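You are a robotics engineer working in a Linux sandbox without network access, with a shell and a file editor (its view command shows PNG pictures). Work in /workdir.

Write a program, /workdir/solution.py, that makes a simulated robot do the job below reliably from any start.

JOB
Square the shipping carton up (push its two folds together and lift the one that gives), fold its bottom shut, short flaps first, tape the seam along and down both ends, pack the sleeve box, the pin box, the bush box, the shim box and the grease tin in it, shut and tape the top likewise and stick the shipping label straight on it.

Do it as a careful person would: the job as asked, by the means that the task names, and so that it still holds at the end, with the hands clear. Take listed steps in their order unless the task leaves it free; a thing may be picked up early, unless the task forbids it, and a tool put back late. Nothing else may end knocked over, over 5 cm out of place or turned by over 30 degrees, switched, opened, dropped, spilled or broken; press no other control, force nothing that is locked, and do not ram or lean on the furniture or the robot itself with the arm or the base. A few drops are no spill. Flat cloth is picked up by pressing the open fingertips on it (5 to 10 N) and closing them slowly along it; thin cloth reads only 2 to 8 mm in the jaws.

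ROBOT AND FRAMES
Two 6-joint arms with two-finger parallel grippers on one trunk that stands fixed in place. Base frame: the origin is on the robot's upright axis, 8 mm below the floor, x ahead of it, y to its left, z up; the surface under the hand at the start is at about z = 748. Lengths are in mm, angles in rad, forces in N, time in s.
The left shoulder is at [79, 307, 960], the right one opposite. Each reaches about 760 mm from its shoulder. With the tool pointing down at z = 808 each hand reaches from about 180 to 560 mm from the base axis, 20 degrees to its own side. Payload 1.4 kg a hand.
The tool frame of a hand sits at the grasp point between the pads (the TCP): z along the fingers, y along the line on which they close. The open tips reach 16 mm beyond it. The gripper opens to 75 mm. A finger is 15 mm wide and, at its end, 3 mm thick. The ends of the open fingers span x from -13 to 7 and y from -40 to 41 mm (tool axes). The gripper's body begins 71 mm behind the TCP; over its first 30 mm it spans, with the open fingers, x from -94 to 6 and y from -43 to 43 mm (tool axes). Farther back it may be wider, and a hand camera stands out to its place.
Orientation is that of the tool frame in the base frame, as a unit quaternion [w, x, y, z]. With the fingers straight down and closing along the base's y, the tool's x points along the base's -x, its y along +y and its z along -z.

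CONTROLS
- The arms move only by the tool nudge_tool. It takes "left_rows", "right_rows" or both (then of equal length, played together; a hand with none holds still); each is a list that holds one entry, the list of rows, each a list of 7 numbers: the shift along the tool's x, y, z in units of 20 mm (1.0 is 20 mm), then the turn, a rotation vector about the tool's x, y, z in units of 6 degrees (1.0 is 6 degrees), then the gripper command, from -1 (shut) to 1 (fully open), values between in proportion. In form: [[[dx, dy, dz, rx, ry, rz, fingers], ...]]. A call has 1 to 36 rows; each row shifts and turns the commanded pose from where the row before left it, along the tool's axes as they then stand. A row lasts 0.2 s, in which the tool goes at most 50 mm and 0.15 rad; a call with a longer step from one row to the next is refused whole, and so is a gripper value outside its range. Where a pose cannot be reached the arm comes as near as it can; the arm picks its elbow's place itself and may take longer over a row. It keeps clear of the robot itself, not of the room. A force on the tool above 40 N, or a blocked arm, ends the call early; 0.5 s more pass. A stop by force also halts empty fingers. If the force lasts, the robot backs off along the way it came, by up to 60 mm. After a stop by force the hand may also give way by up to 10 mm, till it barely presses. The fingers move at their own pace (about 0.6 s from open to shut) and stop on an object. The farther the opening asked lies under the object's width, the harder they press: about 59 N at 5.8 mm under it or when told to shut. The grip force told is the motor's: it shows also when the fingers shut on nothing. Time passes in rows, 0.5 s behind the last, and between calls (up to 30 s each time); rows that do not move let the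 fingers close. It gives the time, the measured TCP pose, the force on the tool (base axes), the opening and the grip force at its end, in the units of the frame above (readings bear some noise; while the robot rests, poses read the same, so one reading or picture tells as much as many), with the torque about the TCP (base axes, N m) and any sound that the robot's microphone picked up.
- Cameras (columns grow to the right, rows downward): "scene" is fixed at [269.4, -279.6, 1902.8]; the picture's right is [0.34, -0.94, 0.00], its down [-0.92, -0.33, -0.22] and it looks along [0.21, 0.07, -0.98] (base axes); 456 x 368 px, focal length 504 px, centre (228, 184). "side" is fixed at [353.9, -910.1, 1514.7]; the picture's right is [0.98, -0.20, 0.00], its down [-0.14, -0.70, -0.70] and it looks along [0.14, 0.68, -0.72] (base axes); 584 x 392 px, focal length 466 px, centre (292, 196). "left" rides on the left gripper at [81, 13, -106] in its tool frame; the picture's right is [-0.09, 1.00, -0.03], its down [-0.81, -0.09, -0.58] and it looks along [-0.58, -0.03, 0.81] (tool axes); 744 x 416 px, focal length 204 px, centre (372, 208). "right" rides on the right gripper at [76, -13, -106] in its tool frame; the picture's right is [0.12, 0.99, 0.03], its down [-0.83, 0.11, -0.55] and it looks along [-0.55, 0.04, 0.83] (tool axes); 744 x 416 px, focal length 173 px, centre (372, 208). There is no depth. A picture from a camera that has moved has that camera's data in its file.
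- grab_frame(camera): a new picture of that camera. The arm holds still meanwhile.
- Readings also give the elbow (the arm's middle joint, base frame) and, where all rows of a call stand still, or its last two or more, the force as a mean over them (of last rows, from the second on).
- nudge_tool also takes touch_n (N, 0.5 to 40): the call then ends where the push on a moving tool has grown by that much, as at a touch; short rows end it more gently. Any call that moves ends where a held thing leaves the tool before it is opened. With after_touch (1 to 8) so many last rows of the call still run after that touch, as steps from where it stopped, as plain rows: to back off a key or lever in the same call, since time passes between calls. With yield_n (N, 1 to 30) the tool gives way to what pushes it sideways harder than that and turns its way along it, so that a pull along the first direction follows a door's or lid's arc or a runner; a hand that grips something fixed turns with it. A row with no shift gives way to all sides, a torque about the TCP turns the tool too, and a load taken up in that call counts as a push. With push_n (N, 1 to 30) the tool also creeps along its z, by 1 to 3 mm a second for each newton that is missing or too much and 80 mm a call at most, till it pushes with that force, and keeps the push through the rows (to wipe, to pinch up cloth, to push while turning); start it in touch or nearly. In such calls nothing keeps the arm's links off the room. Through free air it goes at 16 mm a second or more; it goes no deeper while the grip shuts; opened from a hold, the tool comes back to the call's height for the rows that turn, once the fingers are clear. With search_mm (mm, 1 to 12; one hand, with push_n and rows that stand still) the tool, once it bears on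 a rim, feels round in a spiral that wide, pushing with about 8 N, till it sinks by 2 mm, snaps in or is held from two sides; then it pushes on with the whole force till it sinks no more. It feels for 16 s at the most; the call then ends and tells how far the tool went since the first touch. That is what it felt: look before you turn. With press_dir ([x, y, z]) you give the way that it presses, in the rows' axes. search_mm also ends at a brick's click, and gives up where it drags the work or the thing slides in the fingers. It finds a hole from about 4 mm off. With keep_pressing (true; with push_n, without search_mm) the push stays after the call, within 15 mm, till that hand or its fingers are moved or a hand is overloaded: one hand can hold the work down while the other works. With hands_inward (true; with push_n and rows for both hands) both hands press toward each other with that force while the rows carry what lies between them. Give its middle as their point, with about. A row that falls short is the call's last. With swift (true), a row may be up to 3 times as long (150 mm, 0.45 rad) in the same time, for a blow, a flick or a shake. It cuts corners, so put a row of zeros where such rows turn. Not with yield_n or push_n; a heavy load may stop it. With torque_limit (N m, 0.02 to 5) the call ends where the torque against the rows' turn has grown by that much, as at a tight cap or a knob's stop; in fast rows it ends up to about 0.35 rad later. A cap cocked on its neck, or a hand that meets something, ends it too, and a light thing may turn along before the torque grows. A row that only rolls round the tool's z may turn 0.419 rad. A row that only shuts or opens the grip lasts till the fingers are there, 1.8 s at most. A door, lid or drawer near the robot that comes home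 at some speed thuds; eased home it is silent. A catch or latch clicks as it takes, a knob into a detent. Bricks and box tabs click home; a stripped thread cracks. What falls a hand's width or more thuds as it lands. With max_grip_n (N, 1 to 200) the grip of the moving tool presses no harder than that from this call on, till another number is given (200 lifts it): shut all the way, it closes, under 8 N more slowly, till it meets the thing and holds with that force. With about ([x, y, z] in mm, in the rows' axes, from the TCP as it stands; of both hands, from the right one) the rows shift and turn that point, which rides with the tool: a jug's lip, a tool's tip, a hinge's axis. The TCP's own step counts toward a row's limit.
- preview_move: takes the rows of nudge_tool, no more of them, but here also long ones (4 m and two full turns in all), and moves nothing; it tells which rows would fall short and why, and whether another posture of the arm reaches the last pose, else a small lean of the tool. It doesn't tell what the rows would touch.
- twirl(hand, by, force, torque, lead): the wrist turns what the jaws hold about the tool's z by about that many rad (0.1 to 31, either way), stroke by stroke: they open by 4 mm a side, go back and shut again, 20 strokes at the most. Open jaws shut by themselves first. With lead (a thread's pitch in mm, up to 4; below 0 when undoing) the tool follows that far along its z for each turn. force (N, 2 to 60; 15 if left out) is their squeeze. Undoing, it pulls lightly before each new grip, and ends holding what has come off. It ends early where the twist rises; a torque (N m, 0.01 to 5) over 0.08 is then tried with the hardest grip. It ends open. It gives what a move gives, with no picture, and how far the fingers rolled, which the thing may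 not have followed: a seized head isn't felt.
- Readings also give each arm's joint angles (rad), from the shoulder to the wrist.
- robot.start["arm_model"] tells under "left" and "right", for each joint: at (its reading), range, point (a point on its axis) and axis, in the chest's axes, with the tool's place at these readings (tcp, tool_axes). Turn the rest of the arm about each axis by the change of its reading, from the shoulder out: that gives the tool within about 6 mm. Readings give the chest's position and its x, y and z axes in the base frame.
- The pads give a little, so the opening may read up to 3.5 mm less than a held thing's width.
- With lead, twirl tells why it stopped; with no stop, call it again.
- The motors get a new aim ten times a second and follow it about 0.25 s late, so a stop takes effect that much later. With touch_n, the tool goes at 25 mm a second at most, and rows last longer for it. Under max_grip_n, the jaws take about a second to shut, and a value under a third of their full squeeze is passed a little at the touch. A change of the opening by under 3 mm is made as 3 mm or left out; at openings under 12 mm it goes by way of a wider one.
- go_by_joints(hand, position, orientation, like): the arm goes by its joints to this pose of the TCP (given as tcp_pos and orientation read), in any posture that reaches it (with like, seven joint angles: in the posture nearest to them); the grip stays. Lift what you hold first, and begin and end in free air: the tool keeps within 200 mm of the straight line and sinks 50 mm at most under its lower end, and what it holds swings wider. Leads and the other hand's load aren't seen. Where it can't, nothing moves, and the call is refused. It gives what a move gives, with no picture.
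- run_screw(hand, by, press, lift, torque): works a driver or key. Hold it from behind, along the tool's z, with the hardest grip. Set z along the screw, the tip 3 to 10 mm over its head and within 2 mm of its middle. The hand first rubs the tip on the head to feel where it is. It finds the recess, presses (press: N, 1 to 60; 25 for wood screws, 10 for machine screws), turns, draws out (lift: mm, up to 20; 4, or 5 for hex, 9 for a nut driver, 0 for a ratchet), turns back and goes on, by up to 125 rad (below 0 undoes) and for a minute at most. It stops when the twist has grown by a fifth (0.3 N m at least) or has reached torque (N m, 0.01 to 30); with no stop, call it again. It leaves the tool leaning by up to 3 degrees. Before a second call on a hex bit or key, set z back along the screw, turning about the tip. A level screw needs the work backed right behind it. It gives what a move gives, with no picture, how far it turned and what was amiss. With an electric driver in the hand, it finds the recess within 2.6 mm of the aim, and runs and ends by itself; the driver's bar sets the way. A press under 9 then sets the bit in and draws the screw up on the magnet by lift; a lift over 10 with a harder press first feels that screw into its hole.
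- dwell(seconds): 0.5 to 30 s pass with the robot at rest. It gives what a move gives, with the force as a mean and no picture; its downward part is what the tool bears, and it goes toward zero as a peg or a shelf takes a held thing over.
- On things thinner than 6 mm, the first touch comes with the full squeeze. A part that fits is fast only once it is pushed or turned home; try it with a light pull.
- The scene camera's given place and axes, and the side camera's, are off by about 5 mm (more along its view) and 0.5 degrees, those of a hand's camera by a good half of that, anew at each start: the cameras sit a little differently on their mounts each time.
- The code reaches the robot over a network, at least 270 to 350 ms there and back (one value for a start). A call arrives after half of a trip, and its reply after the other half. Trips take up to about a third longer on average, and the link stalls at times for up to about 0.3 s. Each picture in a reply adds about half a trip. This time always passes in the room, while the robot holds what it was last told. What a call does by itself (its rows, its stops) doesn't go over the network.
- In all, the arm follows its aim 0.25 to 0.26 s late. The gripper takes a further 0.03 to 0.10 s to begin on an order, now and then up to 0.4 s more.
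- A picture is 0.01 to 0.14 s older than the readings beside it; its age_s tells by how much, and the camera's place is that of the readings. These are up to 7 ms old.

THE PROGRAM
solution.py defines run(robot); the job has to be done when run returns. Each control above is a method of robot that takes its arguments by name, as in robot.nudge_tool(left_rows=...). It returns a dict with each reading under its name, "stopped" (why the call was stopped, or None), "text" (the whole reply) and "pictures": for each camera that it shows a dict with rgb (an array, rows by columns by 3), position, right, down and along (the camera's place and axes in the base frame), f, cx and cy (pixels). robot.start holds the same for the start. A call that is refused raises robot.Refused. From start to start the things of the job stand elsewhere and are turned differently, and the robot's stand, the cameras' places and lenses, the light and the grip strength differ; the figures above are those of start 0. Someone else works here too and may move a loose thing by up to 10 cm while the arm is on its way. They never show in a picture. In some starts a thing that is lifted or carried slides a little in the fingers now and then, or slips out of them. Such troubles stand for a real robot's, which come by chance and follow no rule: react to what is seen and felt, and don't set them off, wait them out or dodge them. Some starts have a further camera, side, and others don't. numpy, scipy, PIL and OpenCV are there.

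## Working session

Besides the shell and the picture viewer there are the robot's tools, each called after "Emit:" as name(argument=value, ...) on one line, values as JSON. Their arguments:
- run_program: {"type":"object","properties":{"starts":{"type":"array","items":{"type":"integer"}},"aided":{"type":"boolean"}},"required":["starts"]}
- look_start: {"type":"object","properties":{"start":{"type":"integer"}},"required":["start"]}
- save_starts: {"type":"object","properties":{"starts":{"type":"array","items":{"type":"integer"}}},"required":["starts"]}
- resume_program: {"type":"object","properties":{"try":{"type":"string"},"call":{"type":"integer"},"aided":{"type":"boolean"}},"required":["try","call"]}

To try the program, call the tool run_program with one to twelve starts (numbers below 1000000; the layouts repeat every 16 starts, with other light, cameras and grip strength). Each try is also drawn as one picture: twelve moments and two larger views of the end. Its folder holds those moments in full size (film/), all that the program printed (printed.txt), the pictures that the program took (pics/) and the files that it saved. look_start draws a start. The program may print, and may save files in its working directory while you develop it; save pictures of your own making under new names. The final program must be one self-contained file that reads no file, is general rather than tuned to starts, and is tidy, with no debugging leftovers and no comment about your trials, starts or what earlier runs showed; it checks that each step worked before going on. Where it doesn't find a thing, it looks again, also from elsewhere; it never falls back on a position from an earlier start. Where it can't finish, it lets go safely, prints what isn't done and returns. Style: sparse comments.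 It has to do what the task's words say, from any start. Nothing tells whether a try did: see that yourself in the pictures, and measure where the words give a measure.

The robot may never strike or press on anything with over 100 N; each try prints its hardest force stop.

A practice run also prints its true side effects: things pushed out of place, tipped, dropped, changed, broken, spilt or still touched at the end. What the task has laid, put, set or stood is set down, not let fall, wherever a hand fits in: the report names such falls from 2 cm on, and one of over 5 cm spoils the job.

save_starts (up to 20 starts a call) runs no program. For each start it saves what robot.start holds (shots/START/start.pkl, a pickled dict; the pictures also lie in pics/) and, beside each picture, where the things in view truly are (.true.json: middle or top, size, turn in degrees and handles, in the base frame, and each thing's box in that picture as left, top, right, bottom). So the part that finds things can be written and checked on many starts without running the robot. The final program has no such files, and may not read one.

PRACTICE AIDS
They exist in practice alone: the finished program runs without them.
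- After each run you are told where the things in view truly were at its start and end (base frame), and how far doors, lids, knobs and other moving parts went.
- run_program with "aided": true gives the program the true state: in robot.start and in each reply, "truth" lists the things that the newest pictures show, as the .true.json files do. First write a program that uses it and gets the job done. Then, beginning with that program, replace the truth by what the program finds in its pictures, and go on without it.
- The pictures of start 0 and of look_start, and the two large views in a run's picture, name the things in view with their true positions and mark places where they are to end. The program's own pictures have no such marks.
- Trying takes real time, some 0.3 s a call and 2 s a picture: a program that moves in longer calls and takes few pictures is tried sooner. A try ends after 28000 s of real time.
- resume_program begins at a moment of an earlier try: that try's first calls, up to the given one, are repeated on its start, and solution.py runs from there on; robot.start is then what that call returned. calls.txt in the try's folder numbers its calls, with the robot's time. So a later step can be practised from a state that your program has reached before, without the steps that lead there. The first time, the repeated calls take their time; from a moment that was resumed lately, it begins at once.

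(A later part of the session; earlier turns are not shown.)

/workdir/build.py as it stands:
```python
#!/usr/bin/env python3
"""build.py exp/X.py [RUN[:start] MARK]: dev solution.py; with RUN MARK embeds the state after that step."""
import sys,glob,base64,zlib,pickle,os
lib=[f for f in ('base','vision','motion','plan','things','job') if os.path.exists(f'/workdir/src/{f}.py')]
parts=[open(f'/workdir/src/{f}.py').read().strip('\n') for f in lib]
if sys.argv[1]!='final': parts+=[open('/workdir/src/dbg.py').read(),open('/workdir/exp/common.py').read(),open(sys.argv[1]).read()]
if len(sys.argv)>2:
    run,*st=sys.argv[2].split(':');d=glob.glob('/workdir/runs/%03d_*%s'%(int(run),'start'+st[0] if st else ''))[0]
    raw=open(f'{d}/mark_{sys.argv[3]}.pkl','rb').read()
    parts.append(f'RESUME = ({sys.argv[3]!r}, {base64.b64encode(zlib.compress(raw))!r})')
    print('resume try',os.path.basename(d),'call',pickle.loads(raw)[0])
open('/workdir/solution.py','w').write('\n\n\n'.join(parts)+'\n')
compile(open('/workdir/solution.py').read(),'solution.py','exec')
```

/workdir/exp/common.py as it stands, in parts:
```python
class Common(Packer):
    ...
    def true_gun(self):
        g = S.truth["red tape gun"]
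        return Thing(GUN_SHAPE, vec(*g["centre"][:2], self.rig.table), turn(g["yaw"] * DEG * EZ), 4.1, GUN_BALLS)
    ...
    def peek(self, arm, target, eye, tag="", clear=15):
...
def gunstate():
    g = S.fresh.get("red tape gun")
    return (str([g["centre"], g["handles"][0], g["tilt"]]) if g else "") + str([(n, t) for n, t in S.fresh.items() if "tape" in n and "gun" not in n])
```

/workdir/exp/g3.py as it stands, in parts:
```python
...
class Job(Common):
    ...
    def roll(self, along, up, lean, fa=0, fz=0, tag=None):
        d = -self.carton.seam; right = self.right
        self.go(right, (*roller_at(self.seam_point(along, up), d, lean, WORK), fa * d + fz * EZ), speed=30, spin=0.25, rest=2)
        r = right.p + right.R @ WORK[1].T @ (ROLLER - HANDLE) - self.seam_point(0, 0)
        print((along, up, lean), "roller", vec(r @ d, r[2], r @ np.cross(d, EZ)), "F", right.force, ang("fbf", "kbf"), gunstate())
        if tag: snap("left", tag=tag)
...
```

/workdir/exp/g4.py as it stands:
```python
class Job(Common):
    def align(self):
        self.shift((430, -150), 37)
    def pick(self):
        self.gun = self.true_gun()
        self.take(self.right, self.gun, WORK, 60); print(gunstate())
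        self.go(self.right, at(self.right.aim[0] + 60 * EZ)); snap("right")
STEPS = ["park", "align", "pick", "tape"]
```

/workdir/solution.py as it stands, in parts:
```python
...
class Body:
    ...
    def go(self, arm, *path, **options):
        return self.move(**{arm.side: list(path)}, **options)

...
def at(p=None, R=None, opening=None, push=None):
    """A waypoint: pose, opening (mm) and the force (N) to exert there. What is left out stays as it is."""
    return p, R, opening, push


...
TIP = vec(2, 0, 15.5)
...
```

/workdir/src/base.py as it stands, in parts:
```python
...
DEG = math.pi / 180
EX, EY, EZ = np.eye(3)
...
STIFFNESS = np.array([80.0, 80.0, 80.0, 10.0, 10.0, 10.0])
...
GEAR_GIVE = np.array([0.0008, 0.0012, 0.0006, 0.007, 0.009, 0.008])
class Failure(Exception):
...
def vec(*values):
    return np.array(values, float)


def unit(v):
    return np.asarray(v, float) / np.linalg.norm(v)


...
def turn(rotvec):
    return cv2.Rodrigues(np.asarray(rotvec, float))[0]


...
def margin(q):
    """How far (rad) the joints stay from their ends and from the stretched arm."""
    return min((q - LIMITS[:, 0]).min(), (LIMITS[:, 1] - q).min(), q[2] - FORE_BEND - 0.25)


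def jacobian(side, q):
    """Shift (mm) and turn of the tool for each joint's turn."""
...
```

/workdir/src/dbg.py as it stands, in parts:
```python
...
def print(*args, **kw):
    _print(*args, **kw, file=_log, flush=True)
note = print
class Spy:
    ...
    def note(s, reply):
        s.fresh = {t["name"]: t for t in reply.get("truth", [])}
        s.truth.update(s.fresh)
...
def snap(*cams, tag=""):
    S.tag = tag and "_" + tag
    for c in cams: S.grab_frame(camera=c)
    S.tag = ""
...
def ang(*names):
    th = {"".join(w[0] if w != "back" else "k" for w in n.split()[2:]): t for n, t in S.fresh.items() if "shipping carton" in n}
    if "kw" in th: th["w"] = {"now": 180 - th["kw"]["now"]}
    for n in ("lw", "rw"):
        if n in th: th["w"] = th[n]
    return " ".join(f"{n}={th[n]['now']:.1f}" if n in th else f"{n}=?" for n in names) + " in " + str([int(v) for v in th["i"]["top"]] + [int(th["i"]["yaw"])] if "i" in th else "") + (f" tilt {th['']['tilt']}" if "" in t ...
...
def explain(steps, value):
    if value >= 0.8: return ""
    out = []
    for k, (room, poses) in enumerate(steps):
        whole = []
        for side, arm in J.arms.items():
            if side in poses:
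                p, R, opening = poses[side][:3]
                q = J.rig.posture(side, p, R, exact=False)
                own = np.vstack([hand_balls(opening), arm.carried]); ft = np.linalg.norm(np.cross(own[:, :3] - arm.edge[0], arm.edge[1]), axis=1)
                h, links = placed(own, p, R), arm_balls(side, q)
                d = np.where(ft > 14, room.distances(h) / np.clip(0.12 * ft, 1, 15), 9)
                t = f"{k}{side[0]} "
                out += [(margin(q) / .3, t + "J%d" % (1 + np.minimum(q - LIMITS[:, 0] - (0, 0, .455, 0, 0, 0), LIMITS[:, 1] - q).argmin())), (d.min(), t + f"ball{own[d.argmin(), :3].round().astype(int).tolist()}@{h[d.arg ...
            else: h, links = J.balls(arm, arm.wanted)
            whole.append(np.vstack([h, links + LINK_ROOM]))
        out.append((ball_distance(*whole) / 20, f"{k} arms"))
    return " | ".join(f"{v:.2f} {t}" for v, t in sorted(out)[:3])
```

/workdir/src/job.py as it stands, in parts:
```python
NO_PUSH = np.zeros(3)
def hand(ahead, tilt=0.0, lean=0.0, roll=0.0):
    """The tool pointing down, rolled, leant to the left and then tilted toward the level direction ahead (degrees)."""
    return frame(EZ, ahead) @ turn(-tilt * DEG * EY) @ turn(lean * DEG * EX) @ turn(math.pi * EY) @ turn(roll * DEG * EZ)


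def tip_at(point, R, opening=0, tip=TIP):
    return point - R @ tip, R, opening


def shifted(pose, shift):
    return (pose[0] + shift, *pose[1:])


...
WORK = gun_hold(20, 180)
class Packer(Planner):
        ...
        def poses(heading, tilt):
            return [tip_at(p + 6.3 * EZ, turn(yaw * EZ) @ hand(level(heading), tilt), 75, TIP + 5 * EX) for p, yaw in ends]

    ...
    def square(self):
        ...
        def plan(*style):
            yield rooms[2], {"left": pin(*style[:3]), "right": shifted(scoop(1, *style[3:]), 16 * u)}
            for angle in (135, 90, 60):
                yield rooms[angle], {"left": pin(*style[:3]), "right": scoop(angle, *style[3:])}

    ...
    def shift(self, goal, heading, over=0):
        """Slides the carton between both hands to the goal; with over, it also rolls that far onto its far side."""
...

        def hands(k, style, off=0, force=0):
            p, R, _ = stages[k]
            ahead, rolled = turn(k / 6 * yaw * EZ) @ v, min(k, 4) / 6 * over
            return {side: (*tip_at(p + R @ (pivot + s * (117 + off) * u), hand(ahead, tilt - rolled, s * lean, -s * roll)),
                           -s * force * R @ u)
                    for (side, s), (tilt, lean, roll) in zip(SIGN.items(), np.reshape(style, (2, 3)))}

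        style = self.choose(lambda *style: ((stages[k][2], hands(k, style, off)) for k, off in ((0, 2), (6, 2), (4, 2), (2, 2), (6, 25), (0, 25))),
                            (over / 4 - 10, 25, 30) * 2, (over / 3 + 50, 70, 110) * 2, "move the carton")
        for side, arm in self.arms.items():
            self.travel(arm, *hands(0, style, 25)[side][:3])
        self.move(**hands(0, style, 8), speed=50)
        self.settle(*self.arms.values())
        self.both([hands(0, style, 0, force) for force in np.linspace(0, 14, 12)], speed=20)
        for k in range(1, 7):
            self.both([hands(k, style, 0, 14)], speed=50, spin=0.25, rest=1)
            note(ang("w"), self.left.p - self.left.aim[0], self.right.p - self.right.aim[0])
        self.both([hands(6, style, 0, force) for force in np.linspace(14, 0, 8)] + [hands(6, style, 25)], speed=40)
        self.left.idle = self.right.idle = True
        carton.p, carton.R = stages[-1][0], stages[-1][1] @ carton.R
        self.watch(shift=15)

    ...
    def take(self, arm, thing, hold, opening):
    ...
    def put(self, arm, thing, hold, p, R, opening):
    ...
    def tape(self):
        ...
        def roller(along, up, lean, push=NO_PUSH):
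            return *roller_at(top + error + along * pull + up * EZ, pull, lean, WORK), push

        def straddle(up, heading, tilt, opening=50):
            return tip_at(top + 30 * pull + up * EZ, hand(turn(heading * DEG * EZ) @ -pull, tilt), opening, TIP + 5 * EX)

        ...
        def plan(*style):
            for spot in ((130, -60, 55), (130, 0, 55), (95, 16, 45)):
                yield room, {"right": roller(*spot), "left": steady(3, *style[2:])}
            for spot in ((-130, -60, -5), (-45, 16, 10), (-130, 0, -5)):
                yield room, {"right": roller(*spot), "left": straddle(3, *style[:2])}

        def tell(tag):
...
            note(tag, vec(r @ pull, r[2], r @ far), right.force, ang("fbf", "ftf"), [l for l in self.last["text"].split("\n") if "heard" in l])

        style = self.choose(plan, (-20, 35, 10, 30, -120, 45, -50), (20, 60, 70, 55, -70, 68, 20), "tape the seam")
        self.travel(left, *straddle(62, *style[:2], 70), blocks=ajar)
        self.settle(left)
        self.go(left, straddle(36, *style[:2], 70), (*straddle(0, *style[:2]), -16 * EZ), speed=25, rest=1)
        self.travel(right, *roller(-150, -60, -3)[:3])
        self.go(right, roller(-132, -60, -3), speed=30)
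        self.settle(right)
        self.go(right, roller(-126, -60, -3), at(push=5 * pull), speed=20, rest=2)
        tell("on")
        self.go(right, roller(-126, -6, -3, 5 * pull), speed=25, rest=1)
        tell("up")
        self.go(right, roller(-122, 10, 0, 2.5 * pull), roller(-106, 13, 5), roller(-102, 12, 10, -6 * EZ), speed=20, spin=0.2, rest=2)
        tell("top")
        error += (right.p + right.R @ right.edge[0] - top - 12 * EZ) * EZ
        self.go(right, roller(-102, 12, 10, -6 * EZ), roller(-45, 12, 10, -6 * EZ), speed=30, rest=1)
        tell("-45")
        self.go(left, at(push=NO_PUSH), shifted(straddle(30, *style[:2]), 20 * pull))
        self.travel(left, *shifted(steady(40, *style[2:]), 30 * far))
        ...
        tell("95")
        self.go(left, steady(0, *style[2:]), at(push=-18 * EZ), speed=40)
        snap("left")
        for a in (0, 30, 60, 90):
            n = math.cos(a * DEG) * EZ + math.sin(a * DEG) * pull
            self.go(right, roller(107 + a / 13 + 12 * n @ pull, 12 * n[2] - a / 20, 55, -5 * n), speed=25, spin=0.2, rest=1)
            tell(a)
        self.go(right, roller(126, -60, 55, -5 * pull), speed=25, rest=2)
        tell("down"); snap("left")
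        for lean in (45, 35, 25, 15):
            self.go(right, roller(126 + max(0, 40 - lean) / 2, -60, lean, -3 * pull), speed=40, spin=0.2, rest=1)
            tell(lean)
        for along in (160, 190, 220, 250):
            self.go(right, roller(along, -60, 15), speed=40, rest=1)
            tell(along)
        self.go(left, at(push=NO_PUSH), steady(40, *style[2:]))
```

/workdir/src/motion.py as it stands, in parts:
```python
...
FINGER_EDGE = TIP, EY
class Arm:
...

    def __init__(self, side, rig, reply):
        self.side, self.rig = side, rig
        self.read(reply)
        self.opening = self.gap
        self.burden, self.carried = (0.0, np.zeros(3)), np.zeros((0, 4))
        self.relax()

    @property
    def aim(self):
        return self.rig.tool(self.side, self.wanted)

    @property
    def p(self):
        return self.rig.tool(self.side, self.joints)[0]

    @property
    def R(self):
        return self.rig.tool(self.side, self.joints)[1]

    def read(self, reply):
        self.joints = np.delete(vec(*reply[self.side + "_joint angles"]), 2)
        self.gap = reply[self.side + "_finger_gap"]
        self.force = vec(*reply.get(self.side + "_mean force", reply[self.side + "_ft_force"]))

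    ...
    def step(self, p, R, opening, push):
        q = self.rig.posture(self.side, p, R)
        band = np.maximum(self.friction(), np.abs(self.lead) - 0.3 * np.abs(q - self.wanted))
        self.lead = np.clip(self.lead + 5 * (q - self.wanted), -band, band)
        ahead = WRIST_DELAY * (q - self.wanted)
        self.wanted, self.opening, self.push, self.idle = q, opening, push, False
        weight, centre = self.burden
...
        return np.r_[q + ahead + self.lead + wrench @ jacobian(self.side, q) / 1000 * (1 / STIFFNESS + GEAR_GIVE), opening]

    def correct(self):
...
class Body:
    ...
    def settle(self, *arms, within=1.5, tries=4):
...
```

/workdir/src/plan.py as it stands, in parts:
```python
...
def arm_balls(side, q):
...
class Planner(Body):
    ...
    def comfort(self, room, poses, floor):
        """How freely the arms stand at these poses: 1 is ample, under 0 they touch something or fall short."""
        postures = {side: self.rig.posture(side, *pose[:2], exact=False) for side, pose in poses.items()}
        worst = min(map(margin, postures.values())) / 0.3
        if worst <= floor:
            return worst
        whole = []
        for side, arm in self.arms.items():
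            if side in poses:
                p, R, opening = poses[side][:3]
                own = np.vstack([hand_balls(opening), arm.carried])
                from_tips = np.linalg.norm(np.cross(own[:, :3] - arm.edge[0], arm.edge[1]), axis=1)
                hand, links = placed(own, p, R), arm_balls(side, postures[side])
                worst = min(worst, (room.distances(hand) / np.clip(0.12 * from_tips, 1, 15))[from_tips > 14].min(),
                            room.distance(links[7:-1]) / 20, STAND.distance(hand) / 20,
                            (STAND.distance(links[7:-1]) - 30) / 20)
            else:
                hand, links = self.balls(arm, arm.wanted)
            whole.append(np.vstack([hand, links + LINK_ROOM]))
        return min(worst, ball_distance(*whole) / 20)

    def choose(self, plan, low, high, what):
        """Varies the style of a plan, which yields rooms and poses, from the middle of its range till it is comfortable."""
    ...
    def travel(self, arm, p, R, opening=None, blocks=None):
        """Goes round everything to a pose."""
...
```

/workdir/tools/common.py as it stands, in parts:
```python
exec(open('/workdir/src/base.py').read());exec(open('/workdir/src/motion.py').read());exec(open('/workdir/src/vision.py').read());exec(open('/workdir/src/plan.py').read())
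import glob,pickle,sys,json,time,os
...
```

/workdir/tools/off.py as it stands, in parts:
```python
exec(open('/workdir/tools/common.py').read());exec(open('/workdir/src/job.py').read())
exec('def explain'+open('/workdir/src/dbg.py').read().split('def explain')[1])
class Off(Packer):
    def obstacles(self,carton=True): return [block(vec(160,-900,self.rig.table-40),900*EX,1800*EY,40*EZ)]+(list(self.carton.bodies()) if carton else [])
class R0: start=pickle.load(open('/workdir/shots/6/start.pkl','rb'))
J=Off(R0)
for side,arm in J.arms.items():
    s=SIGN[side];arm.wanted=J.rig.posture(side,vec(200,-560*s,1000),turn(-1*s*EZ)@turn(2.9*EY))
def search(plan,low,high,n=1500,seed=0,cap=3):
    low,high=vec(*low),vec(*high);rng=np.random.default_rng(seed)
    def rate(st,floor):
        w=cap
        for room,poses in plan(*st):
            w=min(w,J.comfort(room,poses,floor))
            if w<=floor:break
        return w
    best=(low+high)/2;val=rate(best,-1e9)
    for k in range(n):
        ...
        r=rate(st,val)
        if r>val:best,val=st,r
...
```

```bash
cd /workdir && python3 - <<'E'
s=open('src/job.py').read()
a=s.index("        def straddle(up, heading");b=s.index("        def tell(tag)")
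s=s[:a]+'''        def straddle(up, along, heading, tilt, opening=50):
            return tip_at(top + along * pull + up * EZ, hand(turn(heading * DEG * EZ) @ -pull, tilt), opening, TIP + 5 * EX)

        def steady(up, along, across, heading, tilt, roll):
            R = hand(turn(heading * DEG * EZ) @ -pull, tilt, 0, roll)
            return tip_at(top + along * pull + across * far + up * EZ, R, 0, TIP + 5 * EX)

        def plan(*style):
            for spot in ((128, -60, 55), (128, 0, 55), (95, 14, 45), (190, -60, 25)):
                yield room, {"right": roller(*spot), "left": steady(3, *style[3:])}
            for spot in ((-150, -60, -3), (-45, 14, 10), (-128, 0, -3)):
                yield room, {"right": roller(*spot), "left": straddle(3, *style[:3])}

'''+s[b:]
s=s.replace('(-20, 35, 10, 30, -120, 45, -50), (20, 60, 70, 55, -70, 68, 20), "tape','(15, -20, 35, -40, 30, -70, 35, -40), (65, 20, 62, 50, 55, 0, 68, 40), "tape')
a=s.index('"tape the seam"')
s=s[:a]+s[a:].replace("style[:2]","style[:3]").replace("style[2:]","style[3:]")
s=s.replace("""        self.travel(left, *shifted(steady(40, *style[3:]), 30 * far))
""","""        self.travel(left, *shifted(steady(40, *style[3:]), 40 * far))
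""").replace("""        self.go(left, steady(0, *style[3:]), at(push=-18 * EZ), speed=40)
""","""        self.go(left, steady(15, *style[3:]), steady(0, *style[3:]), at(push=-22 * EZ), speed=40)
""").replace("for along in (160, 190, 220, 250):","for along in (150, 165, 180, 200, 220):")
open('src/job.py','w').write(s)
E
sed -i 's/self.shift((430, -150), 37)/self.shift((470, -200), 42)/' exp/g4.py && ./build.py exp/g4.py 58 park && ./dry.py 6 v | tail -40
```

```text
resume try 058_start6 call 161
dry 45 calls 119 s
move the carton [26.4 52.5 80.  50.  31.2 30. ] 0.37 899 0.37 2r ball[-28, 6, -20]@[504, -296, 918] | 0.37 0r ball[-28, 6, -20]@[428, -261, 918] | 0.37 1r ball[-28, 6, -20]@[539, -300, 918]
w=? in  [0. 0. 0.] [0. 0. 0.]
w=? in  [0. 0. 0.] [0. 0. 0.]
w=? in  [0. 0. 0.] [0. 0. 0.]
w=? in  [0. 0. 0.] [0. 0. 0.]
w=? in  [0. 0. 0.] [0. 0. 0.]
w=? in  [0. 0. 0.] [0. 0. 0.]
look [ 45.  45.   0. 210.] 1.0 0 
look [-50.  50.   0. 210.] 1.0 0 
track [ 470.  -200.   873.9] [0. 0. 0.] [87.2 52.3 87.3 50.1 87.3  1.2  1.  -0.2  0.4] [0. 0. 0. 0.] 0.8
== align call 177 t 36
took 0
[]
== pick call 183 t 46
tape the seam [ 37.1   4.   49.1  50.   53.  -34.   53.3 -40. ] 1.0 43 
on [-126.  -60.   -0.] [-0.4 -0.4  0.4] fbf=? ftf=? in  []
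up [-126.   -6.   -0.] [-0.4 -0.4  0.4] fbf=? ftf=? in  []
top [-102.   12.   -0.] [-0.4 -0.4  0.4] fbf=? ftf=? in  []
-45 [-45.  12.  -0.] [-0.4 -0.4  0.4] fbf=? ftf=? in  []
95 [95. 12. -0.] [-0.4 -0.4  0.4] fbf=? ftf=? in  []
0 [107.  12.  -0.] [-0.4 -0.4  0.4] fbf=? ftf=? in  []
30 [115.3   8.9  -0. ] [-0.4 -0.4  0.4] fbf=? ftf=? in  []
60 [122.   3.  -0.] [-0.4 -0.4  0.4] fbf=? ftf=? in  []
90 [125.9  -4.5  -0. ] [-0.4 -0.4  0.4] fbf=? ftf=? in  []
down [126. -60.  -0.] [-0.4 -0.4  0.4] fbf=? ftf=? in  []
45 [126. -60.  -0.] [-0.4 -0.4  0.4] fbf=? ftf=? in  []
35 [128.5 -60.   -0. ] [-0.4 -0.4  0.4] fbf=? ftf=? in  []
25 [133.5 -60.   -0. ] [-0.4 -0.4  0.4] fbf=? ftf=? in  []
15 [138.5 -60.   -0. ] [-0.4 -0.4  0.4] fbf=? ftf=? in  []
150 [150. -60.  -0.] [-0.4 -0.4  0.4] fbf=? ftf=? in  []
165 [165. -60.  -0.] [-0.4 -0.4  0.4] fbf=? ftf=? in  []
180 [180. -60.  -0.] [-0.4 -0.4  0.4] fbf=? ftf=? in  []
200 [200. -60.  -0.] [-0.4 -0.4  0.4] fbf=? ftf=? in  []
220 [220. -60.  -0.] [-0.4 -0.4  0.4] fbf=? ftf=? in  []
== tape call 212 t 119

== tape call 212 t 119
```

Emit:
resume_program(try="058_start6", call=161, aided=true)

```text
start 6: the program ran to its end; ended at 578 s after 66 calls; force stops 0; side effects: order carton is still touched; order gun is still touched; picture: runs/063_start6/film.png
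truly, at the start (base frame, mm): shipping carton middle [510.0, -92.0, 750.0], turned -80.0 degrees; sleeve box middle [406.0, 142.0, 762.0], turned -83.0 degrees; shipping carton inside top [469.0, -99.0, 826.0], turned -80.0 degrees; pin box middle [507.0, 183.0, 762.0], turned 64.0 degrees; bush box middle [390.0, 277.0, 764.0], turned 160.0 degrees; shim box middle [563.0, 117.0, 761.0], turned 174.0 degrees; grease tin middle [547.0, 291.0, 763.0], turned 33.0 degrees; shipping label middle [667.0, 138.0, 823.0], turned -92.0 degrees; shipping carton left bottom flap middle [423.0, -72.0, 756.0], turned to 0.0 degrees (shut 90.0, open 0.0); shipping carton front bottom flap middle [426.0, -107.0, 750.0], turned to 0.0 degrees (shut 90.0, open 0.0); shipping carton left wall middle [504.0, -57.0, 756.0], turned to 2.0 degrees (shut 90.0, open 0.0); shipping carton back bottom flap middle [453.0, -255.0, 759.0], turned to 0.0 degrees (shut 90.0, open 0.0); shipping carton right bottom flap middle [463.0, -289.0, 752.0], turned to -0.0 degrees (shut 90.0, open 0.0); shipping carton back wall middle [538.0, -239.0, 759.0], turned to 178.0 degrees (shut 90.0, open 0.0); shipping carton left top flap middle [585.0, -42.0, 756.0], turned to 0.0 degrees (shut 90.0, open 0.0); shipping carton front top flap middle [595.0, -76.0, 750.0], turned to 0.0 degrees (shut 90.0, open 0.0)
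truly, at the end (base frame, mm): sleeve box middle [406.0, 142.0, 762.0], turned -83.0 degrees; shipping carton inside top [279.0, 68.0, 903.0], turned -57.0 degrees; pin box middle [507.0, 183.0, 762.0], turned 64.0 degrees; bush box middle [390.0, 277.0, 764.0], turned 160.0 degrees; shim box middle [562.0, 120.0, 761.0], turned 177.0 degrees; grease tin middle [547.0, 291.0, 763.0], turned 33.0 degrees; shipping label middle [667.0, 138.0, 823.0], turned -92.0 degrees; red tape gun middle [353.0, -49.0, 973.0], turned -53.0 degrees; shipping carton right bottom flap middle [315.0, 8.0, 912.0], turned to 89.9 degrees (shut 90.0, open 0.0); shipping carton right wall middle [346.0, -22.0, 873.0], turned to 92.4 degrees (shut 90.0, open 0.0); shipping carton back bottom flap middle [305.0, 95.0, 914.0], turned to 90.1 degrees (shut 90.0, open 0.0); shipping carton front bottom flap middle [246.0, 47.0, 902.0], turned to 90.1 degrees (shut 90.0, open 0.0); shipping carton back wall middle [346.0, 116.0, 874.0], turned to 87.6 degrees (shut 90.0, open 0.0); shipping carton left bottom flap middle [238.0, 133.0, 896.0], turned to 90.9 degrees (shut 90.0, open 0.0); shipping carton right top flap middle [362.0, -22.0, 792.0], turned to 0.2 degrees (shut 90.0, open 0.0); shipping carton back top flap middle [363.0, 116.0, 789.0], turned to 1.6 degrees (shut 90.0, open 0.0)
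truly, parts that move: shipping carton left bottom flap turns from 90 (shut) to 0 (open) degrees: 0 at the start, 0 to 91.2 on the way, 90.9 at the end; shipping carton front bottom flap turns from 90 (shut) to 0 (open) degrees: 0 at the start, 0 to 90.4 on the way, 90.1 at the end; shipping carton left wall turns from 90 (shut) to 0 (open) degrees: 2 at the start, 2 to 92.4 on the way, 89.3 at the end; shipping carton back bottom flap turns from 90 (shut) to 0 (open) degrees: 0 at the start, 0 to 90.4 on the way, 90.1 at the end; shipping carton right bottom flap turns from 90 (shut) to 0 (open) degrees: -0 at the start, -0 to 90.9 on the way, 89.9 at the end; shipping carton back wall turns from 90 (shut) to 0 (open) degrees: 178 at the start, 87.5 to 178 on the way, 87.6 at the end; shipping carton left top flap turns from 90 (shut) to 0 (open) degrees: 0 at the start, 0 to 1.3 on the way, 1.3 at the end; shipping carton front top flap turns from 90 (shut) to 0 (open) degrees: 0 at the start, 0 to 2.4 on the way, 0.8 at the end
```

```bash
cd /workdir && ./lg | cut -c1-170 | grep -v ^look
```

```text
move the carton [26.4 52.5 80.  50.  31.2 30. ] 0.37 899 0.37 2r ball[-28, 6, -20]@[504, -296, 918] | 0.37 0r ball[-28, 6, -20]@[428, -261, 918] | 0.37 1r ball[-28, 6, -2
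w=87.4 in [454, -148, 914, -86] tilt 90 [ 2.  -3.1  4. ] [-4.3  4.  -0.6]
w=87.4 in [456, -157, 914, -78] tilt 90 [ 1.5 -1.7  1.3] [-5.5  5.  -0.8]
w=87.4 in [458, -167, 914, -70] tilt 90 [ 1.  -0.1 -2.4] [-6.3  5.6 -1.2]
w=87.4 in [459, -177, 914, -62] tilt 90 [0.8 2.6 0.3] [-7.5  6.3 -0.9]
w=87.4 in [463, -187, 914, -55] tilt 90 [4.1 5.4 0. ] [-6.7  4.8  0.3]
SHORT 175  row 3 (row 3: joint 4 at its end (1 is at the shoulder); short by 3.0 mm and 0.017 rad)
w=91.6 in [464, -189, 914, -53] tilt 90 [ -4.6  16.  -10.8] [ 0.2  1.2 -0.4]
track [ 473.9 -196.8  873.9] [ 3.9  3.2 -3.5] [89.3 52.3 87.3 50.1 87.3  1.2  1.  -0.2  0.4] [1.9 1.8 0.3 0.3] 0.53
== align call 183 t 478
took 21.8
[[439.0, -559.0, 797.0], [462.0, -467.0, 798.0], 1][]
== pick call 193 t 494
tape the seam [ 61.    1.   49.2  50.   53.8 -46.7  68.   -7.9] 1.0 387 
on [-119.6  -62.7    0.3] [ 9.3 -7.1 -2.6] fbf=90.4 ftf=? in [475, -196, 914, -51] tilt 90 []
up [-117.5   -7.8   -2.3] [-3.8 -1.9 -8.5] fbf=90.4 ftf=? in [475, -196, 914, -51] tilt 90 ['heard: rip, rip']
top [-120.3  -21.8  -23.5] [ 7.1 -4.1 -1.6] fbf=90.4 ftf=? in [475, -196, 914, -51] tilt 90 ['heard: rip']
-45 [-96.1 -46.9 -29.8] [ 6.6 -4.7 -3.4] fbf=90.4 ftf=? in [458, -182, 914, -55] tilt 90 ['heard: snap']
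95 [ 95.4 -50.8 -20.4] [ 2.9 -2.1  0.5] fbf=90.2 ftf=? in  tilt 66 []
0 [ 83.8 -31.9 -23.4] [ 5.2 -3.2  1.6] fbf=90.2 ftf=1.1 in  tilt 66 []
30 [ 83.5 -29.  -25.8] [ 5.4 -7.3 -3.1] fbf=90.2 ftf=1.1 in  tilt 66 []
60 [ 80.  -22.9 -28.8] [ 6.6 -5.4 -3.2] fbf=90.2 ftf=1.2 in  tilt 66 []
90 [ 78.7 -16.2 -30.2] [ 3.8 -0.1 -0.5] fbf=90.2 ftf=1.2 in  tilt 66 []
down [ 72.1 -30.4 -29. ] [ 0.9 -2.4 10.3] fbf=90.2 ftf=? in  tilt 67 []
45 [ 76.9 -56.5 -18. ] [ 1.3 -1.7 -0.8] fbf=90.2 ftf=2.4 in  tilt 68 []
35 [ 89.4 -76.8  -9.8] [ 1.1 -0.3 -6.9] fbf=90.2 ftf=2.3 in  tilt 68 []
25 [100.4 -91.7 -12.9] [-0.2  1.4 -9.2] fbf=90.2 ftf=? in [280, -14, 903, -53] tilt 71 []
15 [103.8 -91.6  -5.3] [-0.2  0.7 -7.8] fbf=? ftf=0.8 in [283, -2, 904, -50] tilt 79 []
150 [139.7 -94.2  -0.7] [ 0.4 -3.  -7.7] fbf=90.2 ftf=? in [283, 1, 903, -50] tilt 79 []
165 [142.2 -91.7  -1.9] [-1.5 -5.1 -6.9] fbf=90.2 ftf=? in [283, 2, 903, -50] tilt 79 []
180 [157.1 -91.   -1.8] [-1.5 -4.7 -5.5] fbf=90.2 ftf=? in [283, 18, 904, -52] tilt 80 []
200 [176.8 -91.1  -1.4] [-1.1 -5.4 -7.2] fbf=90.2 ftf=? in [280, 39, 903, -56] tilt 80 []
220 [200.  -94.2  -2.5] [-0.8 -5.4 -7.2] fbf=90.2 ftf=? in [279, 68, 903, -57] tilt 80 []
== tape call 227 t 577
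```

```bash
cd /workdir && python3 - <<'E'
s=open('src/motion.py').read()
s=s.replace("""        weight, centre = self.burden
        wrench = np.r_[push + weight * EZ, np.cross(R @ centre, weight * EZ) + np.cross(R @ self.edge[0], push)]
        return np.r_[q + ahead + self.lead + wrench @ jacobian(self.side, q) / 1000 * (1 / STIFFNESS + GEAR_GIVE), opening]
""","""        return np.r_[q + ahead + self.lead + self.strain(q, R, push), opening]

    def strain(self, q, R, push):
        weight, centre = self.burden
        wrench = np.r_[push + weight * EZ, np.cross(R @ centre, weight * EZ) + np.cross(R @ self.edge[0], push)]
        return wrench @ jacobian(self.side, q) / 1000 * (1 / STIFFNESS + GEAR_GIVE)
""").replace("""    def read(self, reply):""","""    @property
    def tip(self):
        return self.p + self.R @ self.edge[0]

    def read(self, reply):""")
open('src/motion.py','w').write(s)
s=open('src/plan.py').read()
s=s.replace("""                p, R, opening = poses[side][:3]
""","""                q, (p, R, opening, push) = postures[side], at(*poses[side])
                if push is not None and push.any():
                    worst = min(worst, margin(q + arm.strain(q, R, push)) / 0.15)
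""").replace("arm_balls(side, postures[side])","arm_balls(side, q)")
open('src/plan.py','w').write(s)
s=open('src/dbg.py').read()
s=s.replace("""                t = f"{k}{side[0]} "
""","""                t = f"{k}{side[0]} "
                if len(poses[side]) > 3: out.append((margin(q + arm.strain(q, R, poses[side][3])) / .15, t + "strain"))
""")
open('src/dbg.py','w').write(s)
s=open('src/job.py').read()
a=s.index("        self.go(right, roller(-126, -6, -3, 5 * pull)");b=s.index('        tell("down")')
s=s[:a]+'''        self.go(right, roller(-126, -8, -3, 5 * pull), roller(-122, 24, 0, 3 * pull), speed=25, rest=1)
        tell("up")
        self.go(right, roller(-100, 24, 5), speed=30)
        self.settle(right)
        tell("over")
        self.go(right, roller(-100, 12, 5), at(push=-6 * EZ), speed=20, rest=2)
        tell("top")
        error += (right.tip - top - 12 * EZ) * EZ
        self.go(right, roller(-100, 12, 5, -6 * EZ), roller(-40, 12, 10, -6 * EZ), speed=30, rest=1)
        tell("-45")
        self.go(left, at(push=NO_PUSH), shifted(straddle(30, *style[:3]), 20 * pull))
        self.travel(left, *shifted(steady(40, *style[3:]), 40 * far))
        self.go(right, roller(30, 12, 25, -6 * EZ), roller(95, 12, 50, -6 * EZ), speed=40, spin=0.2, rest=1)
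        tell("95")
        self.go(left, steady(15, *style[3:]), steady(0, *style[3:]), at(push=-22 * EZ), speed=40)
        for along, force in ((110, 5), (118, 4), (124, 3.5), (130, 3)):
            self.go(right, roller(along, 12, 55, -force * EZ), speed=20, spin=0.2, rest=1)
            tell(along)
        self.go(right, roller(128, -10, 55), roller(126, -10, 55, -5 * pull), speed=25, rest=1)
        tell("wall")
        self.go(right, roller(126, -62, 55, -5 * pull), speed=25, rest=2)
'''+s[b:]
s=s.replace("r = right.p + right.R @ right.edge[0] - top","r = right.tip - top").replace('tell("down"); snap("left")','tell("down")')
s=s.replace("((stages[k][2], hands(k, style, off)) for","((stages[k][2], hands(k, style, off, 10 * (off < 5))) for").replace("np.linspace(0, 14, 12)","np.linspace(0, 10, 10)").replace("hands(k, style, 0, 14)","hands(k, style, 0, 10)").replace("np.linspace(14, 0, 8)","np.linspace(10, 0, 6)")
s=s.replace("(65, 20, 62, 50, 55, 0, 68, 40)","(65, 20, 62, 50, 50, 0, 68, 40)")
s=s.replace('note(tag, vec(r @ pull, r[2], r @ far), right.force, ang("fbf", "ftf"),','note(tag, vec(r @ pull, r[2], r @ far), ang(),')
s+="        right.edge = FINGER_EDGE\n"
open('src/job.py','w').write(s)
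E
tail -5 src/job.py
cat > exp/g4.py <<'E'
class Job(Common):
    def align(self):
        self.shift((470, -200), 42)
    def pick(self):
        self.gun = self.true_gun()
        self.take(self.right, self.gun, WORK, 60); print(gunstate())
        self.go(self.right, at(self.right.aim[0] + 60 * EZ)); snap("right")
    def back(self):
        gun, right = self.gun, self.right
        self.go(right, at(right.aim[0] + 60 * EZ))
        self.travel(right, gun.p + gun.R @ WORK[0] + 50 * EZ, gun.R @ WORK[1])
        self.put(right, gun, WORK, gun.p, gun.R, 60); print(gunstate(), gun.p)
    def inspect(self):
        c = self.carton; u = c.seam; v = np.cross(EZ, u)
        self.peek(self.left, c.p - 114 * u + 40 * EZ, c.p - 215 * u + 130 * EZ)
        self.peek(self.right, c.p + 114 * u + 40 * EZ, c.p + 200 * u + 130 * EZ - 50 * v)
STEPS = ["park", "align", "pick", "tape", "back", "inspect"]
E
./build.py exp/g4.py 63 pick && ./dry.py 6
```

```text
        for along in (150, 165, 180, 200, 220):
            self.go(right, roller(along, -60, 15), speed=40, rest=1)
            tell(along)
        self.go(left, at(push=NO_PUSH), steady(40, *style[3:]))
        right.edge = FINGER_EDGE
resume try 063_start6 call 193
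dry 38 calls 101 s

== inspect call 233 t 101
```

Emit:
resume_program(try="063_start6", call=193, aided=true)

```text
start 6: the program ran to its end; ended at 604 s after 45 calls; force stops 0; side effects: order carton is still touched; picture: runs/064_start6/film.png
truly, at the start (base frame, mm): shipping carton middle [510.0, -92.0, 750.0], turned -80.0 degrees; sleeve box middle [406.0, 142.0, 762.0], turned -83.0 degrees; shipping carton inside top [469.0, -99.0, 826.0], turned -80.0 degrees; pin box middle [507.0, 183.0, 762.0], turned 64.0 degrees; bush box middle [390.0, 277.0, 764.0], turned 160.0 degrees; shim box middle [563.0, 117.0, 761.0], turned 174.0 degrees; grease tin middle [547.0, 291.0, 763.0], turned 33.0 degrees; shipping label middle [667.0, 138.0, 823.0], turned -92.0 degrees; shipping carton left bottom flap middle [423.0, -72.0, 756.0], turned to 0.0 degrees (shut 90.0, open 0.0); shipping carton front bottom flap middle [426.0, -107.0, 750.0], turned to 0.0 degrees (shut 90.0, open 0.0); shipping carton left wall middle [504.0, -57.0, 756.0], turned to 2.0 degrees (shut 90.0, open 0.0); shipping carton back bottom flap middle [453.0, -255.0, 759.0], turned to 0.0 degrees (shut 90.0, open 0.0); shipping carton right bottom flap middle [463.0, -289.0, 752.0], turned to -0.0 degrees (shut 90.0, open 0.0); shipping carton back wall middle [538.0, -239.0, 759.0], turned to 178.0 degrees (shut 90.0, open 0.0); shipping carton left top flap middle [585.0, -42.0, 756.0], turned to 0.0 degrees (shut 90.0, open 0.0); shipping carton front top flap middle [595.0, -76.0, 750.0], turned to 0.0 degrees (shut 90.0, open 0.0)
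truly, at the end (base frame, mm): sleeve box middle [405.0, 153.0, 762.0], turned -91.0 degrees; shipping carton inside top [239.0, 79.0, 877.0], turned -87.0 degrees; pin box middle [507.0, 183.0, 762.0], turned 64.0 degrees; bush box middle [390.0, 277.0, 764.0], turned 160.0 degrees; shim box middle [562.0, 120.0, 761.0], turned 177.0 degrees; grease tin middle [547.0, 291.0, 763.0], turned 33.0 degrees; shipping label middle [667.0, 138.0, 823.0], turned -92.0 degrees; shipping carton right wall middle [262.0, -30.0, 844.0], turned to 92.0 degrees (shut 90.0, open 0.0); shipping carton right top flap middle [297.0, -32.0, 769.0], turned to -0.2 degrees (shut 90.0, open 0.0); shipping carton right bottom flap middle [240.0, 8.0, 882.0], turned to 89.8 degrees (shut 90.0, open 0.0); shipping carton back wall middle [326.0, 88.0, 872.0], turned to 88.0 degrees (shut 90.0, open 0.0); shipping carton back bottom flap middle [271.0, 87.0, 899.0], turned to 90.1 degrees (shut 90.0, open 0.0); shipping carton back top flap middle [362.0, 87.0, 793.0], turned to 0.9 degrees (shut 90.0, open 0.0); shipping carton front bottom flap middle [201.0, 77.0, 866.0], turned to 90.1 degrees (shut 90.0, open 0.0); leaflet middle [855.0, -199.0, 881.0], turned -92.0 degrees; shipping carton left bottom flap middle [236.0, 155.0, 876.0], turned to 90.7 degrees (shut 90.0, open 0.0)
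truly, parts that move: shipping carton left bottom flap turns from 90 (shut) to 0 (open) degrees: 0 at the start, 0 to 91.2 on the way, 90.7 at the end; shipping carton front bottom flap turns from 90 (shut) to 0 (open) degrees: 0 at the start, 0 to 90.4 on the way, 90.1 at the end; shipping carton left wall turns from 90 (shut) to 0 (open) degrees: 2 at the start, 2 to 92.4 on the way, 89.6 at the end; shipping carton back bottom flap turns from 90 (shut) to 0 (open) degrees: 0 at the start, 0 to 90.4 on the way, 90.1 at the end; shipping carton right bottom flap turns from 90 (shut) to 0 (open) degrees: -0 at the start, -0 to 90.8 on the way, 89.8 at the end; shipping carton back wall turns from 90 (shut) to 0 (open) degrees: 178 at the start, 87.6 to 178 on the way, 88 at the end; shipping carton left top flap turns from 90 (shut) to 0 (open) degrees: 0 at the start, 0 to 1.3 on the way, 0.5 at the end; shipping carton front top flap turns from 90 (shut) to 0 (open) degrees: 0 at the start, 0 to 1.4 on the way, 0.5 at the end
```

```bash
cd /workdir && ./lg | cut -c1-170 | grep -v ^look; ./mont.py last . 1 1.3
```

```text
tape the seam [ 32.1  -1.7  45.3  50.   46.7 -42.2  68.  -40. ] 1.0 131 
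on [-119.5  -62.    -2.1]  in [476, -196, 914, -51] tilt 90 []
up [-70.9  20.2  -6.5]  in [476, -196, 914, -51] tilt 90 ['heard: rip, rip']
over [-101.7   24.    -0.8]  in [476, -196, 914, -51] tilt 90 []
top [-112.7   10.2   -5.6]  in [476, -196, 914, -51] tilt 90 ['heard: rip']
-45 [-110.7   -9.8  -25.8]  in [472, -192, 914, -51] tilt 90 []
95 [109.2 -28.7 -15.5]  in [270, 0, 893, -66] tilt 68 []
110 [117.8 -17.7  -8.8]  in [268, 6, 892, -69] tilt 69 []
118 [127.2 -18.9  -7.9]  in [268, 6, 892, -69] tilt 69 []
124 [132.  -16.7  -7.2]  in [268, 6, 892, -69] tilt 69 []
130 [134.4 -13.3  -8.1]  in [268, 6, 892, -69] tilt 69 []
wall [ 90.8   6.6 -19.2]  in [268, 6, 892, -69] tilt 69 []
down [ 81.4 -32.  -27.5]  in [267, 6, 893, -70] tilt 70 []
45 [ 92.1 -53.1 -20.4]  in [265, 10, 892, -72] tilt 70 []
35 [ 95.4 -58.3 -15.8]  in [265, 10, 892, -72] tilt 70 []
25 [100.9 -59.3 -12. ]  in [265, 10, 892, -72] tilt 70 []
15 [103.8 -59.4  -4.3]  in [265, 10, 892, -72] tilt 70 []
150 [141.1 -63.4  -0.8]  in [262, 14, 891, -74] tilt 70 []
165 [156.7 -61.4   0.3]  in [258, 30, 889, -76] tilt 70 []
180 [171.1 -58.5   1.5]  in [255, 46, 888, -79] tilt 70 []
200 [189.2 -61.9  -1.7]  in [247, 64, 883, -83] tilt 68 []
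220 [203.9 -62.1  -3.9]  in [242, 76, 880, -86] tilt 66 []
== tape call 225 t 576
[[438.0, -563.0, 777.0], [462.0, -471.0, 777.0], 0][] [ 439.  -559.   749.4]
== back call 234 t 595
== inspect call 238 t 603
/workdir/runs/064_start6 2
```

View /workdir/v/m.png

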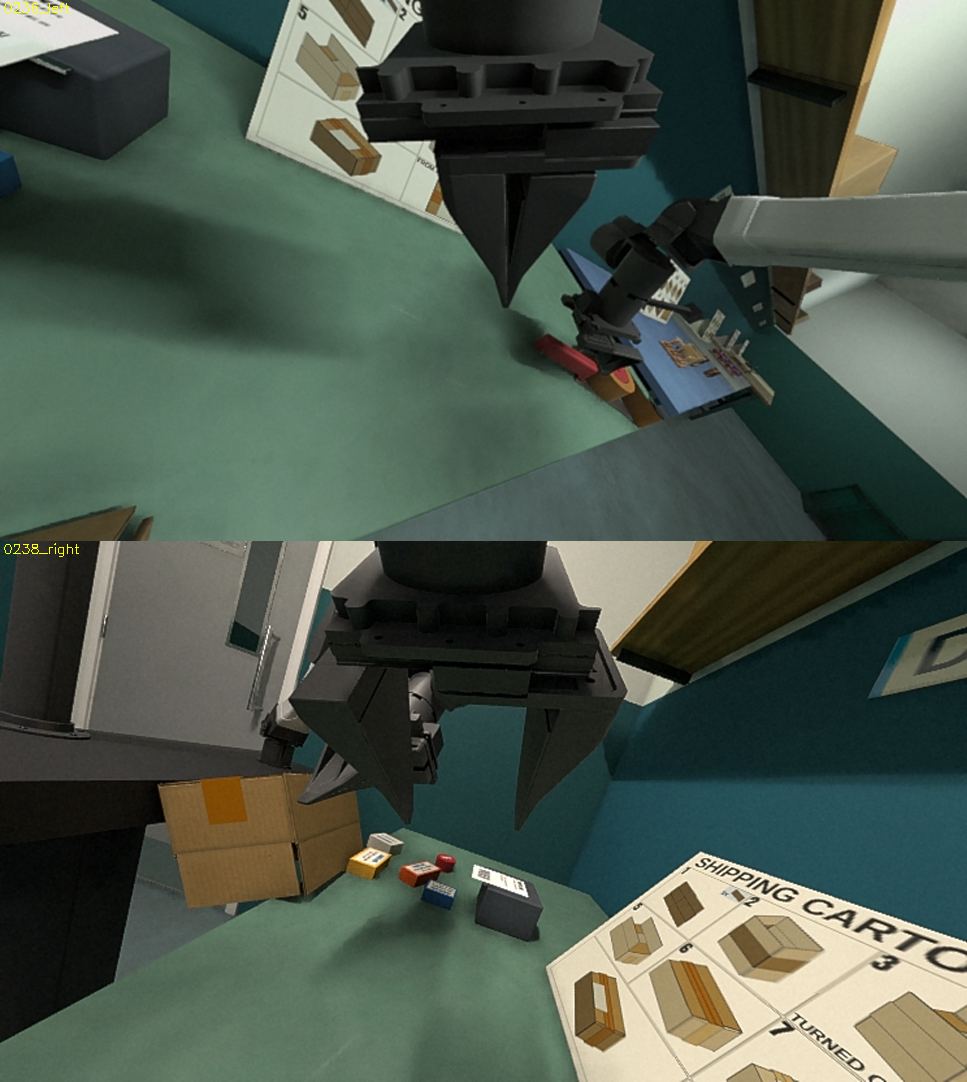

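```bash
cd /workdir && python3 - <<'E'
s=open('src/job.py').read()
a=s.index("        self.go(right, roller(-126, -8, -3, 5 * pull)");b=s.index('        tell("down")')
s=s[:a]+'''        roll(-126, -10, -3, 5 * pull)
        self.go(right, roller(-126, 0, -3, 4 * pull), roller(-122, 20, 0, 2 * pull), roller(-80, 20, 5), speed=25, rest=1)
        self.settle(right, within=3)
        tell("over")
        self.go(right, roller(-80, 12, 5), at(push=-6 * EZ), speed=20, rest=1)
        tell("top")
        error += (right.tip - top - error - 10 * EZ) * EZ
        roll(-80, 12, 5, -6 * EZ)
        roll(-45, 12, 10, -6 * EZ)
        self.go(left, at(push=NO_PUSH), shifted(straddle(30, *style[:3]), 20 * pull))
        self.travel(left, *shifted(steady(40, *style[3:]), 40 * far))
        for along, lean in ((0, 22), (50, 38), (88, 52)):
            roll(along, 12, lean, -6 * EZ)
        self.go(left, steady(15, *style[3:]), steady(0, *style[3:]), at(push=-22 * EZ), speed=40)
        for along, force in ((105, 5), (112, 4), (119, 3), (126, 2)):
            self.go(right, roller(along, 12, 55, -force * EZ), speed=20, spin=0.2, rest=1)
            tell(along)
        error *= 0
        self.go(right, roller(134, -12, 55), speed=25, rest=1)
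        self.settle(right, within=3)
        tell("off")
        self.go(right, roller(126, -12, 55), speed=25)
        roll(126, -12, 55, -5 * pull)
        roll(126, -40, 55, -5 * pull)
        roll(126, -60, 55, -5 * pull)
'''+s[b:].replace('        tell("down")\n','')
s=s.replace('''        style = self.choose(plan, (15, -20''','''        def roll(along, up, lean, push):
            self.go(right, roller(along, up, lean, push), speed=30, spin=0.2, rest=1)
            tell((along, up))
            miss = top + along * pull + up * EZ - right.tip
            if abs(miss @ unit(push)) > 16:
                raise Failure("the roller has left the carton")
            error[:] += 0.6 * (miss - (miss @ unit(push)) * unit(push))

        style = self.choose(plan, (15, -20''')
open('src/job.py','w').write(s)
E
./build.py exp/g4.py 63 pick && ./dry.py 6
```

```text
resume try 063_start6 call 193
dry 44 calls 109 s

== inspect call 239 t 109
```

Emit:
resume_program(try="063_start6", call=193, aided=true)

```text
start 6: the program ran to its end; ended at 618 s after 55 calls; force stops 0; side effects: none; picture: runs/065_start6/film.png
truly, at the start (base frame, mm): shipping carton middle [510.0, -92.0, 750.0], turned -80.0 degrees; sleeve box middle [406.0, 142.0, 762.0], turned -83.0 degrees; shipping carton inside top [469.0, -99.0, 826.0], turned -80.0 degrees; pin box middle [507.0, 183.0, 762.0], turned 64.0 degrees; bush box middle [390.0, 277.0, 764.0], turned 160.0 degrees; shim box middle [563.0, 117.0, 761.0], turned 174.0 degrees; grease tin middle [547.0, 291.0, 763.0], turned 33.0 degrees; shipping label middle [667.0, 138.0, 823.0], turned -92.0 degrees; shipping carton left bottom flap middle [423.0, -72.0, 756.0], turned to 0.0 degrees (shut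 90.0, open 0.0); shipping carton front bottom flap middle [426.0, -107.0, 750.0], turned to 0.0 degrees (shut 90.0, open 0.0); shipping carton left wall middle [504.0, -57.0, 756.0], turned to 2.0 degrees (shut 90.0, open 0.0); shipping carton back bottom flap middle [453.0, -255.0, 759.0], turned to 0.0 degrees (shut 90.0, open 0.0); shipping carton right bottom flap middle [463.0, -289.0, 752.0], turned to -0.0 degrees (shut 90.0, open 0.0); shipping carton back wall middle [538.0, -239.0, 759.0], turned to 178.0 degrees (shut 90.0, open 0.0); shipping carton left top flap middle [585.0, -42.0, 756.0], turned to 0.0 degrees (shut 90.0, open 0.0); shipping carton front top flap middle [595.0, -76.0, 750.0], turned to 0.0 degrees (shut 90.0, open 0.0)
truly, at the end (base frame, mm): shipping carton middle [416.0, -244.0, 872.0], turned -51.0 degrees; sleeve box middle [406.0, 142.0, 762.0], turned -83.0 degrees; shipping carton inside top [475.0, -195.0, 914.0], turned -51.0 degrees; pin box middle [507.0, 183.0, 762.0], turned 64.0 degrees; bush box middle [390.0, 277.0, 764.0], turned 160.0 degrees; shim box middle [562.0, 120.0, 761.0], turned 177.0 degrees; grease tin middle [547.0, 291.0, 763.0], turned 33.0 degrees; shipping label middle [667.0, 138.0, 823.0], turned -92.0 degrees; shipping carton left bottom flap middle [429.0, -139.0, 916.0], turned to 91.1 degrees (shut 90.0, open 0.0); shipping carton left wall middle [406.0, -109.0, 872.0], turned to 89.5 degrees (shut 90.0, open 0.0); shipping carton right bottom flap middle [522.0, -253.0, 916.0], turned to 90.3 degrees (shut 90.0, open 0.0); shipping carton front bottom flap middle [445.0, -220.0, 920.0], turned to 90.2 degrees (shut 90.0, open 0.0); shipping carton back bottom flap middle [506.0, -172.0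, 920.0], turned to 90.3 degrees (shut 90.0, open 0.0); shipping carton right wall middle [546.0, -283.0, 872.0], turned to 89.5 degrees (shut 90.0, open 0.0); shipping carton back wall middle [536.0, -148.0, 872.0], turned to 90.5 degrees (shut 90.0, open 0.0); shipping carton left top flap middle [406.0, -109.0, 790.0], turned to 1.3 degrees (shut 90.0, open 0.0)
truly, parts that move: shipping carton left bottom flap turns from 90 (shut) to 0 (open) degrees: 0 at the start, 0 to 91.1 on the way, 91.1 at the end; shipping carton front bottom flap turns from 90 (shut) to 0 (open) degrees: 0 at the start, 0 to 90.3 on the way, 90.2 at the end; shipping carton left wall turns from 90 (shut) to 0 (open) degrees: 2 at the start, 2 to 89.6 on the way, 89.5 at the end; shipping carton back bottom flap turns from 90 (shut) to 0 (open) degrees: 0 at the start, 0 to 90.4 on the way, 90.3 at the end; shipping carton right bottom flap turns from 90 (shut) to 0 (open) degrees: -0 at the start, -0 to 90.3 on the way, 90.3 at the end; shipping carton back wall turns from 90 (shut) to 0 (open) degrees: 178 at the start, 90.4 to 178 on the way, 90.5 at the end; shipping carton left top flap turns from 90 (shut) to 0 (open) degrees: 0 at the start, 0 to 1.3 on the way, 1.3 at the end; shipping carton front top flap turns from 90 (shut) to 0 (open) degrees: 0 at the start, 0 to 0 on the way, 0 at the end
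```

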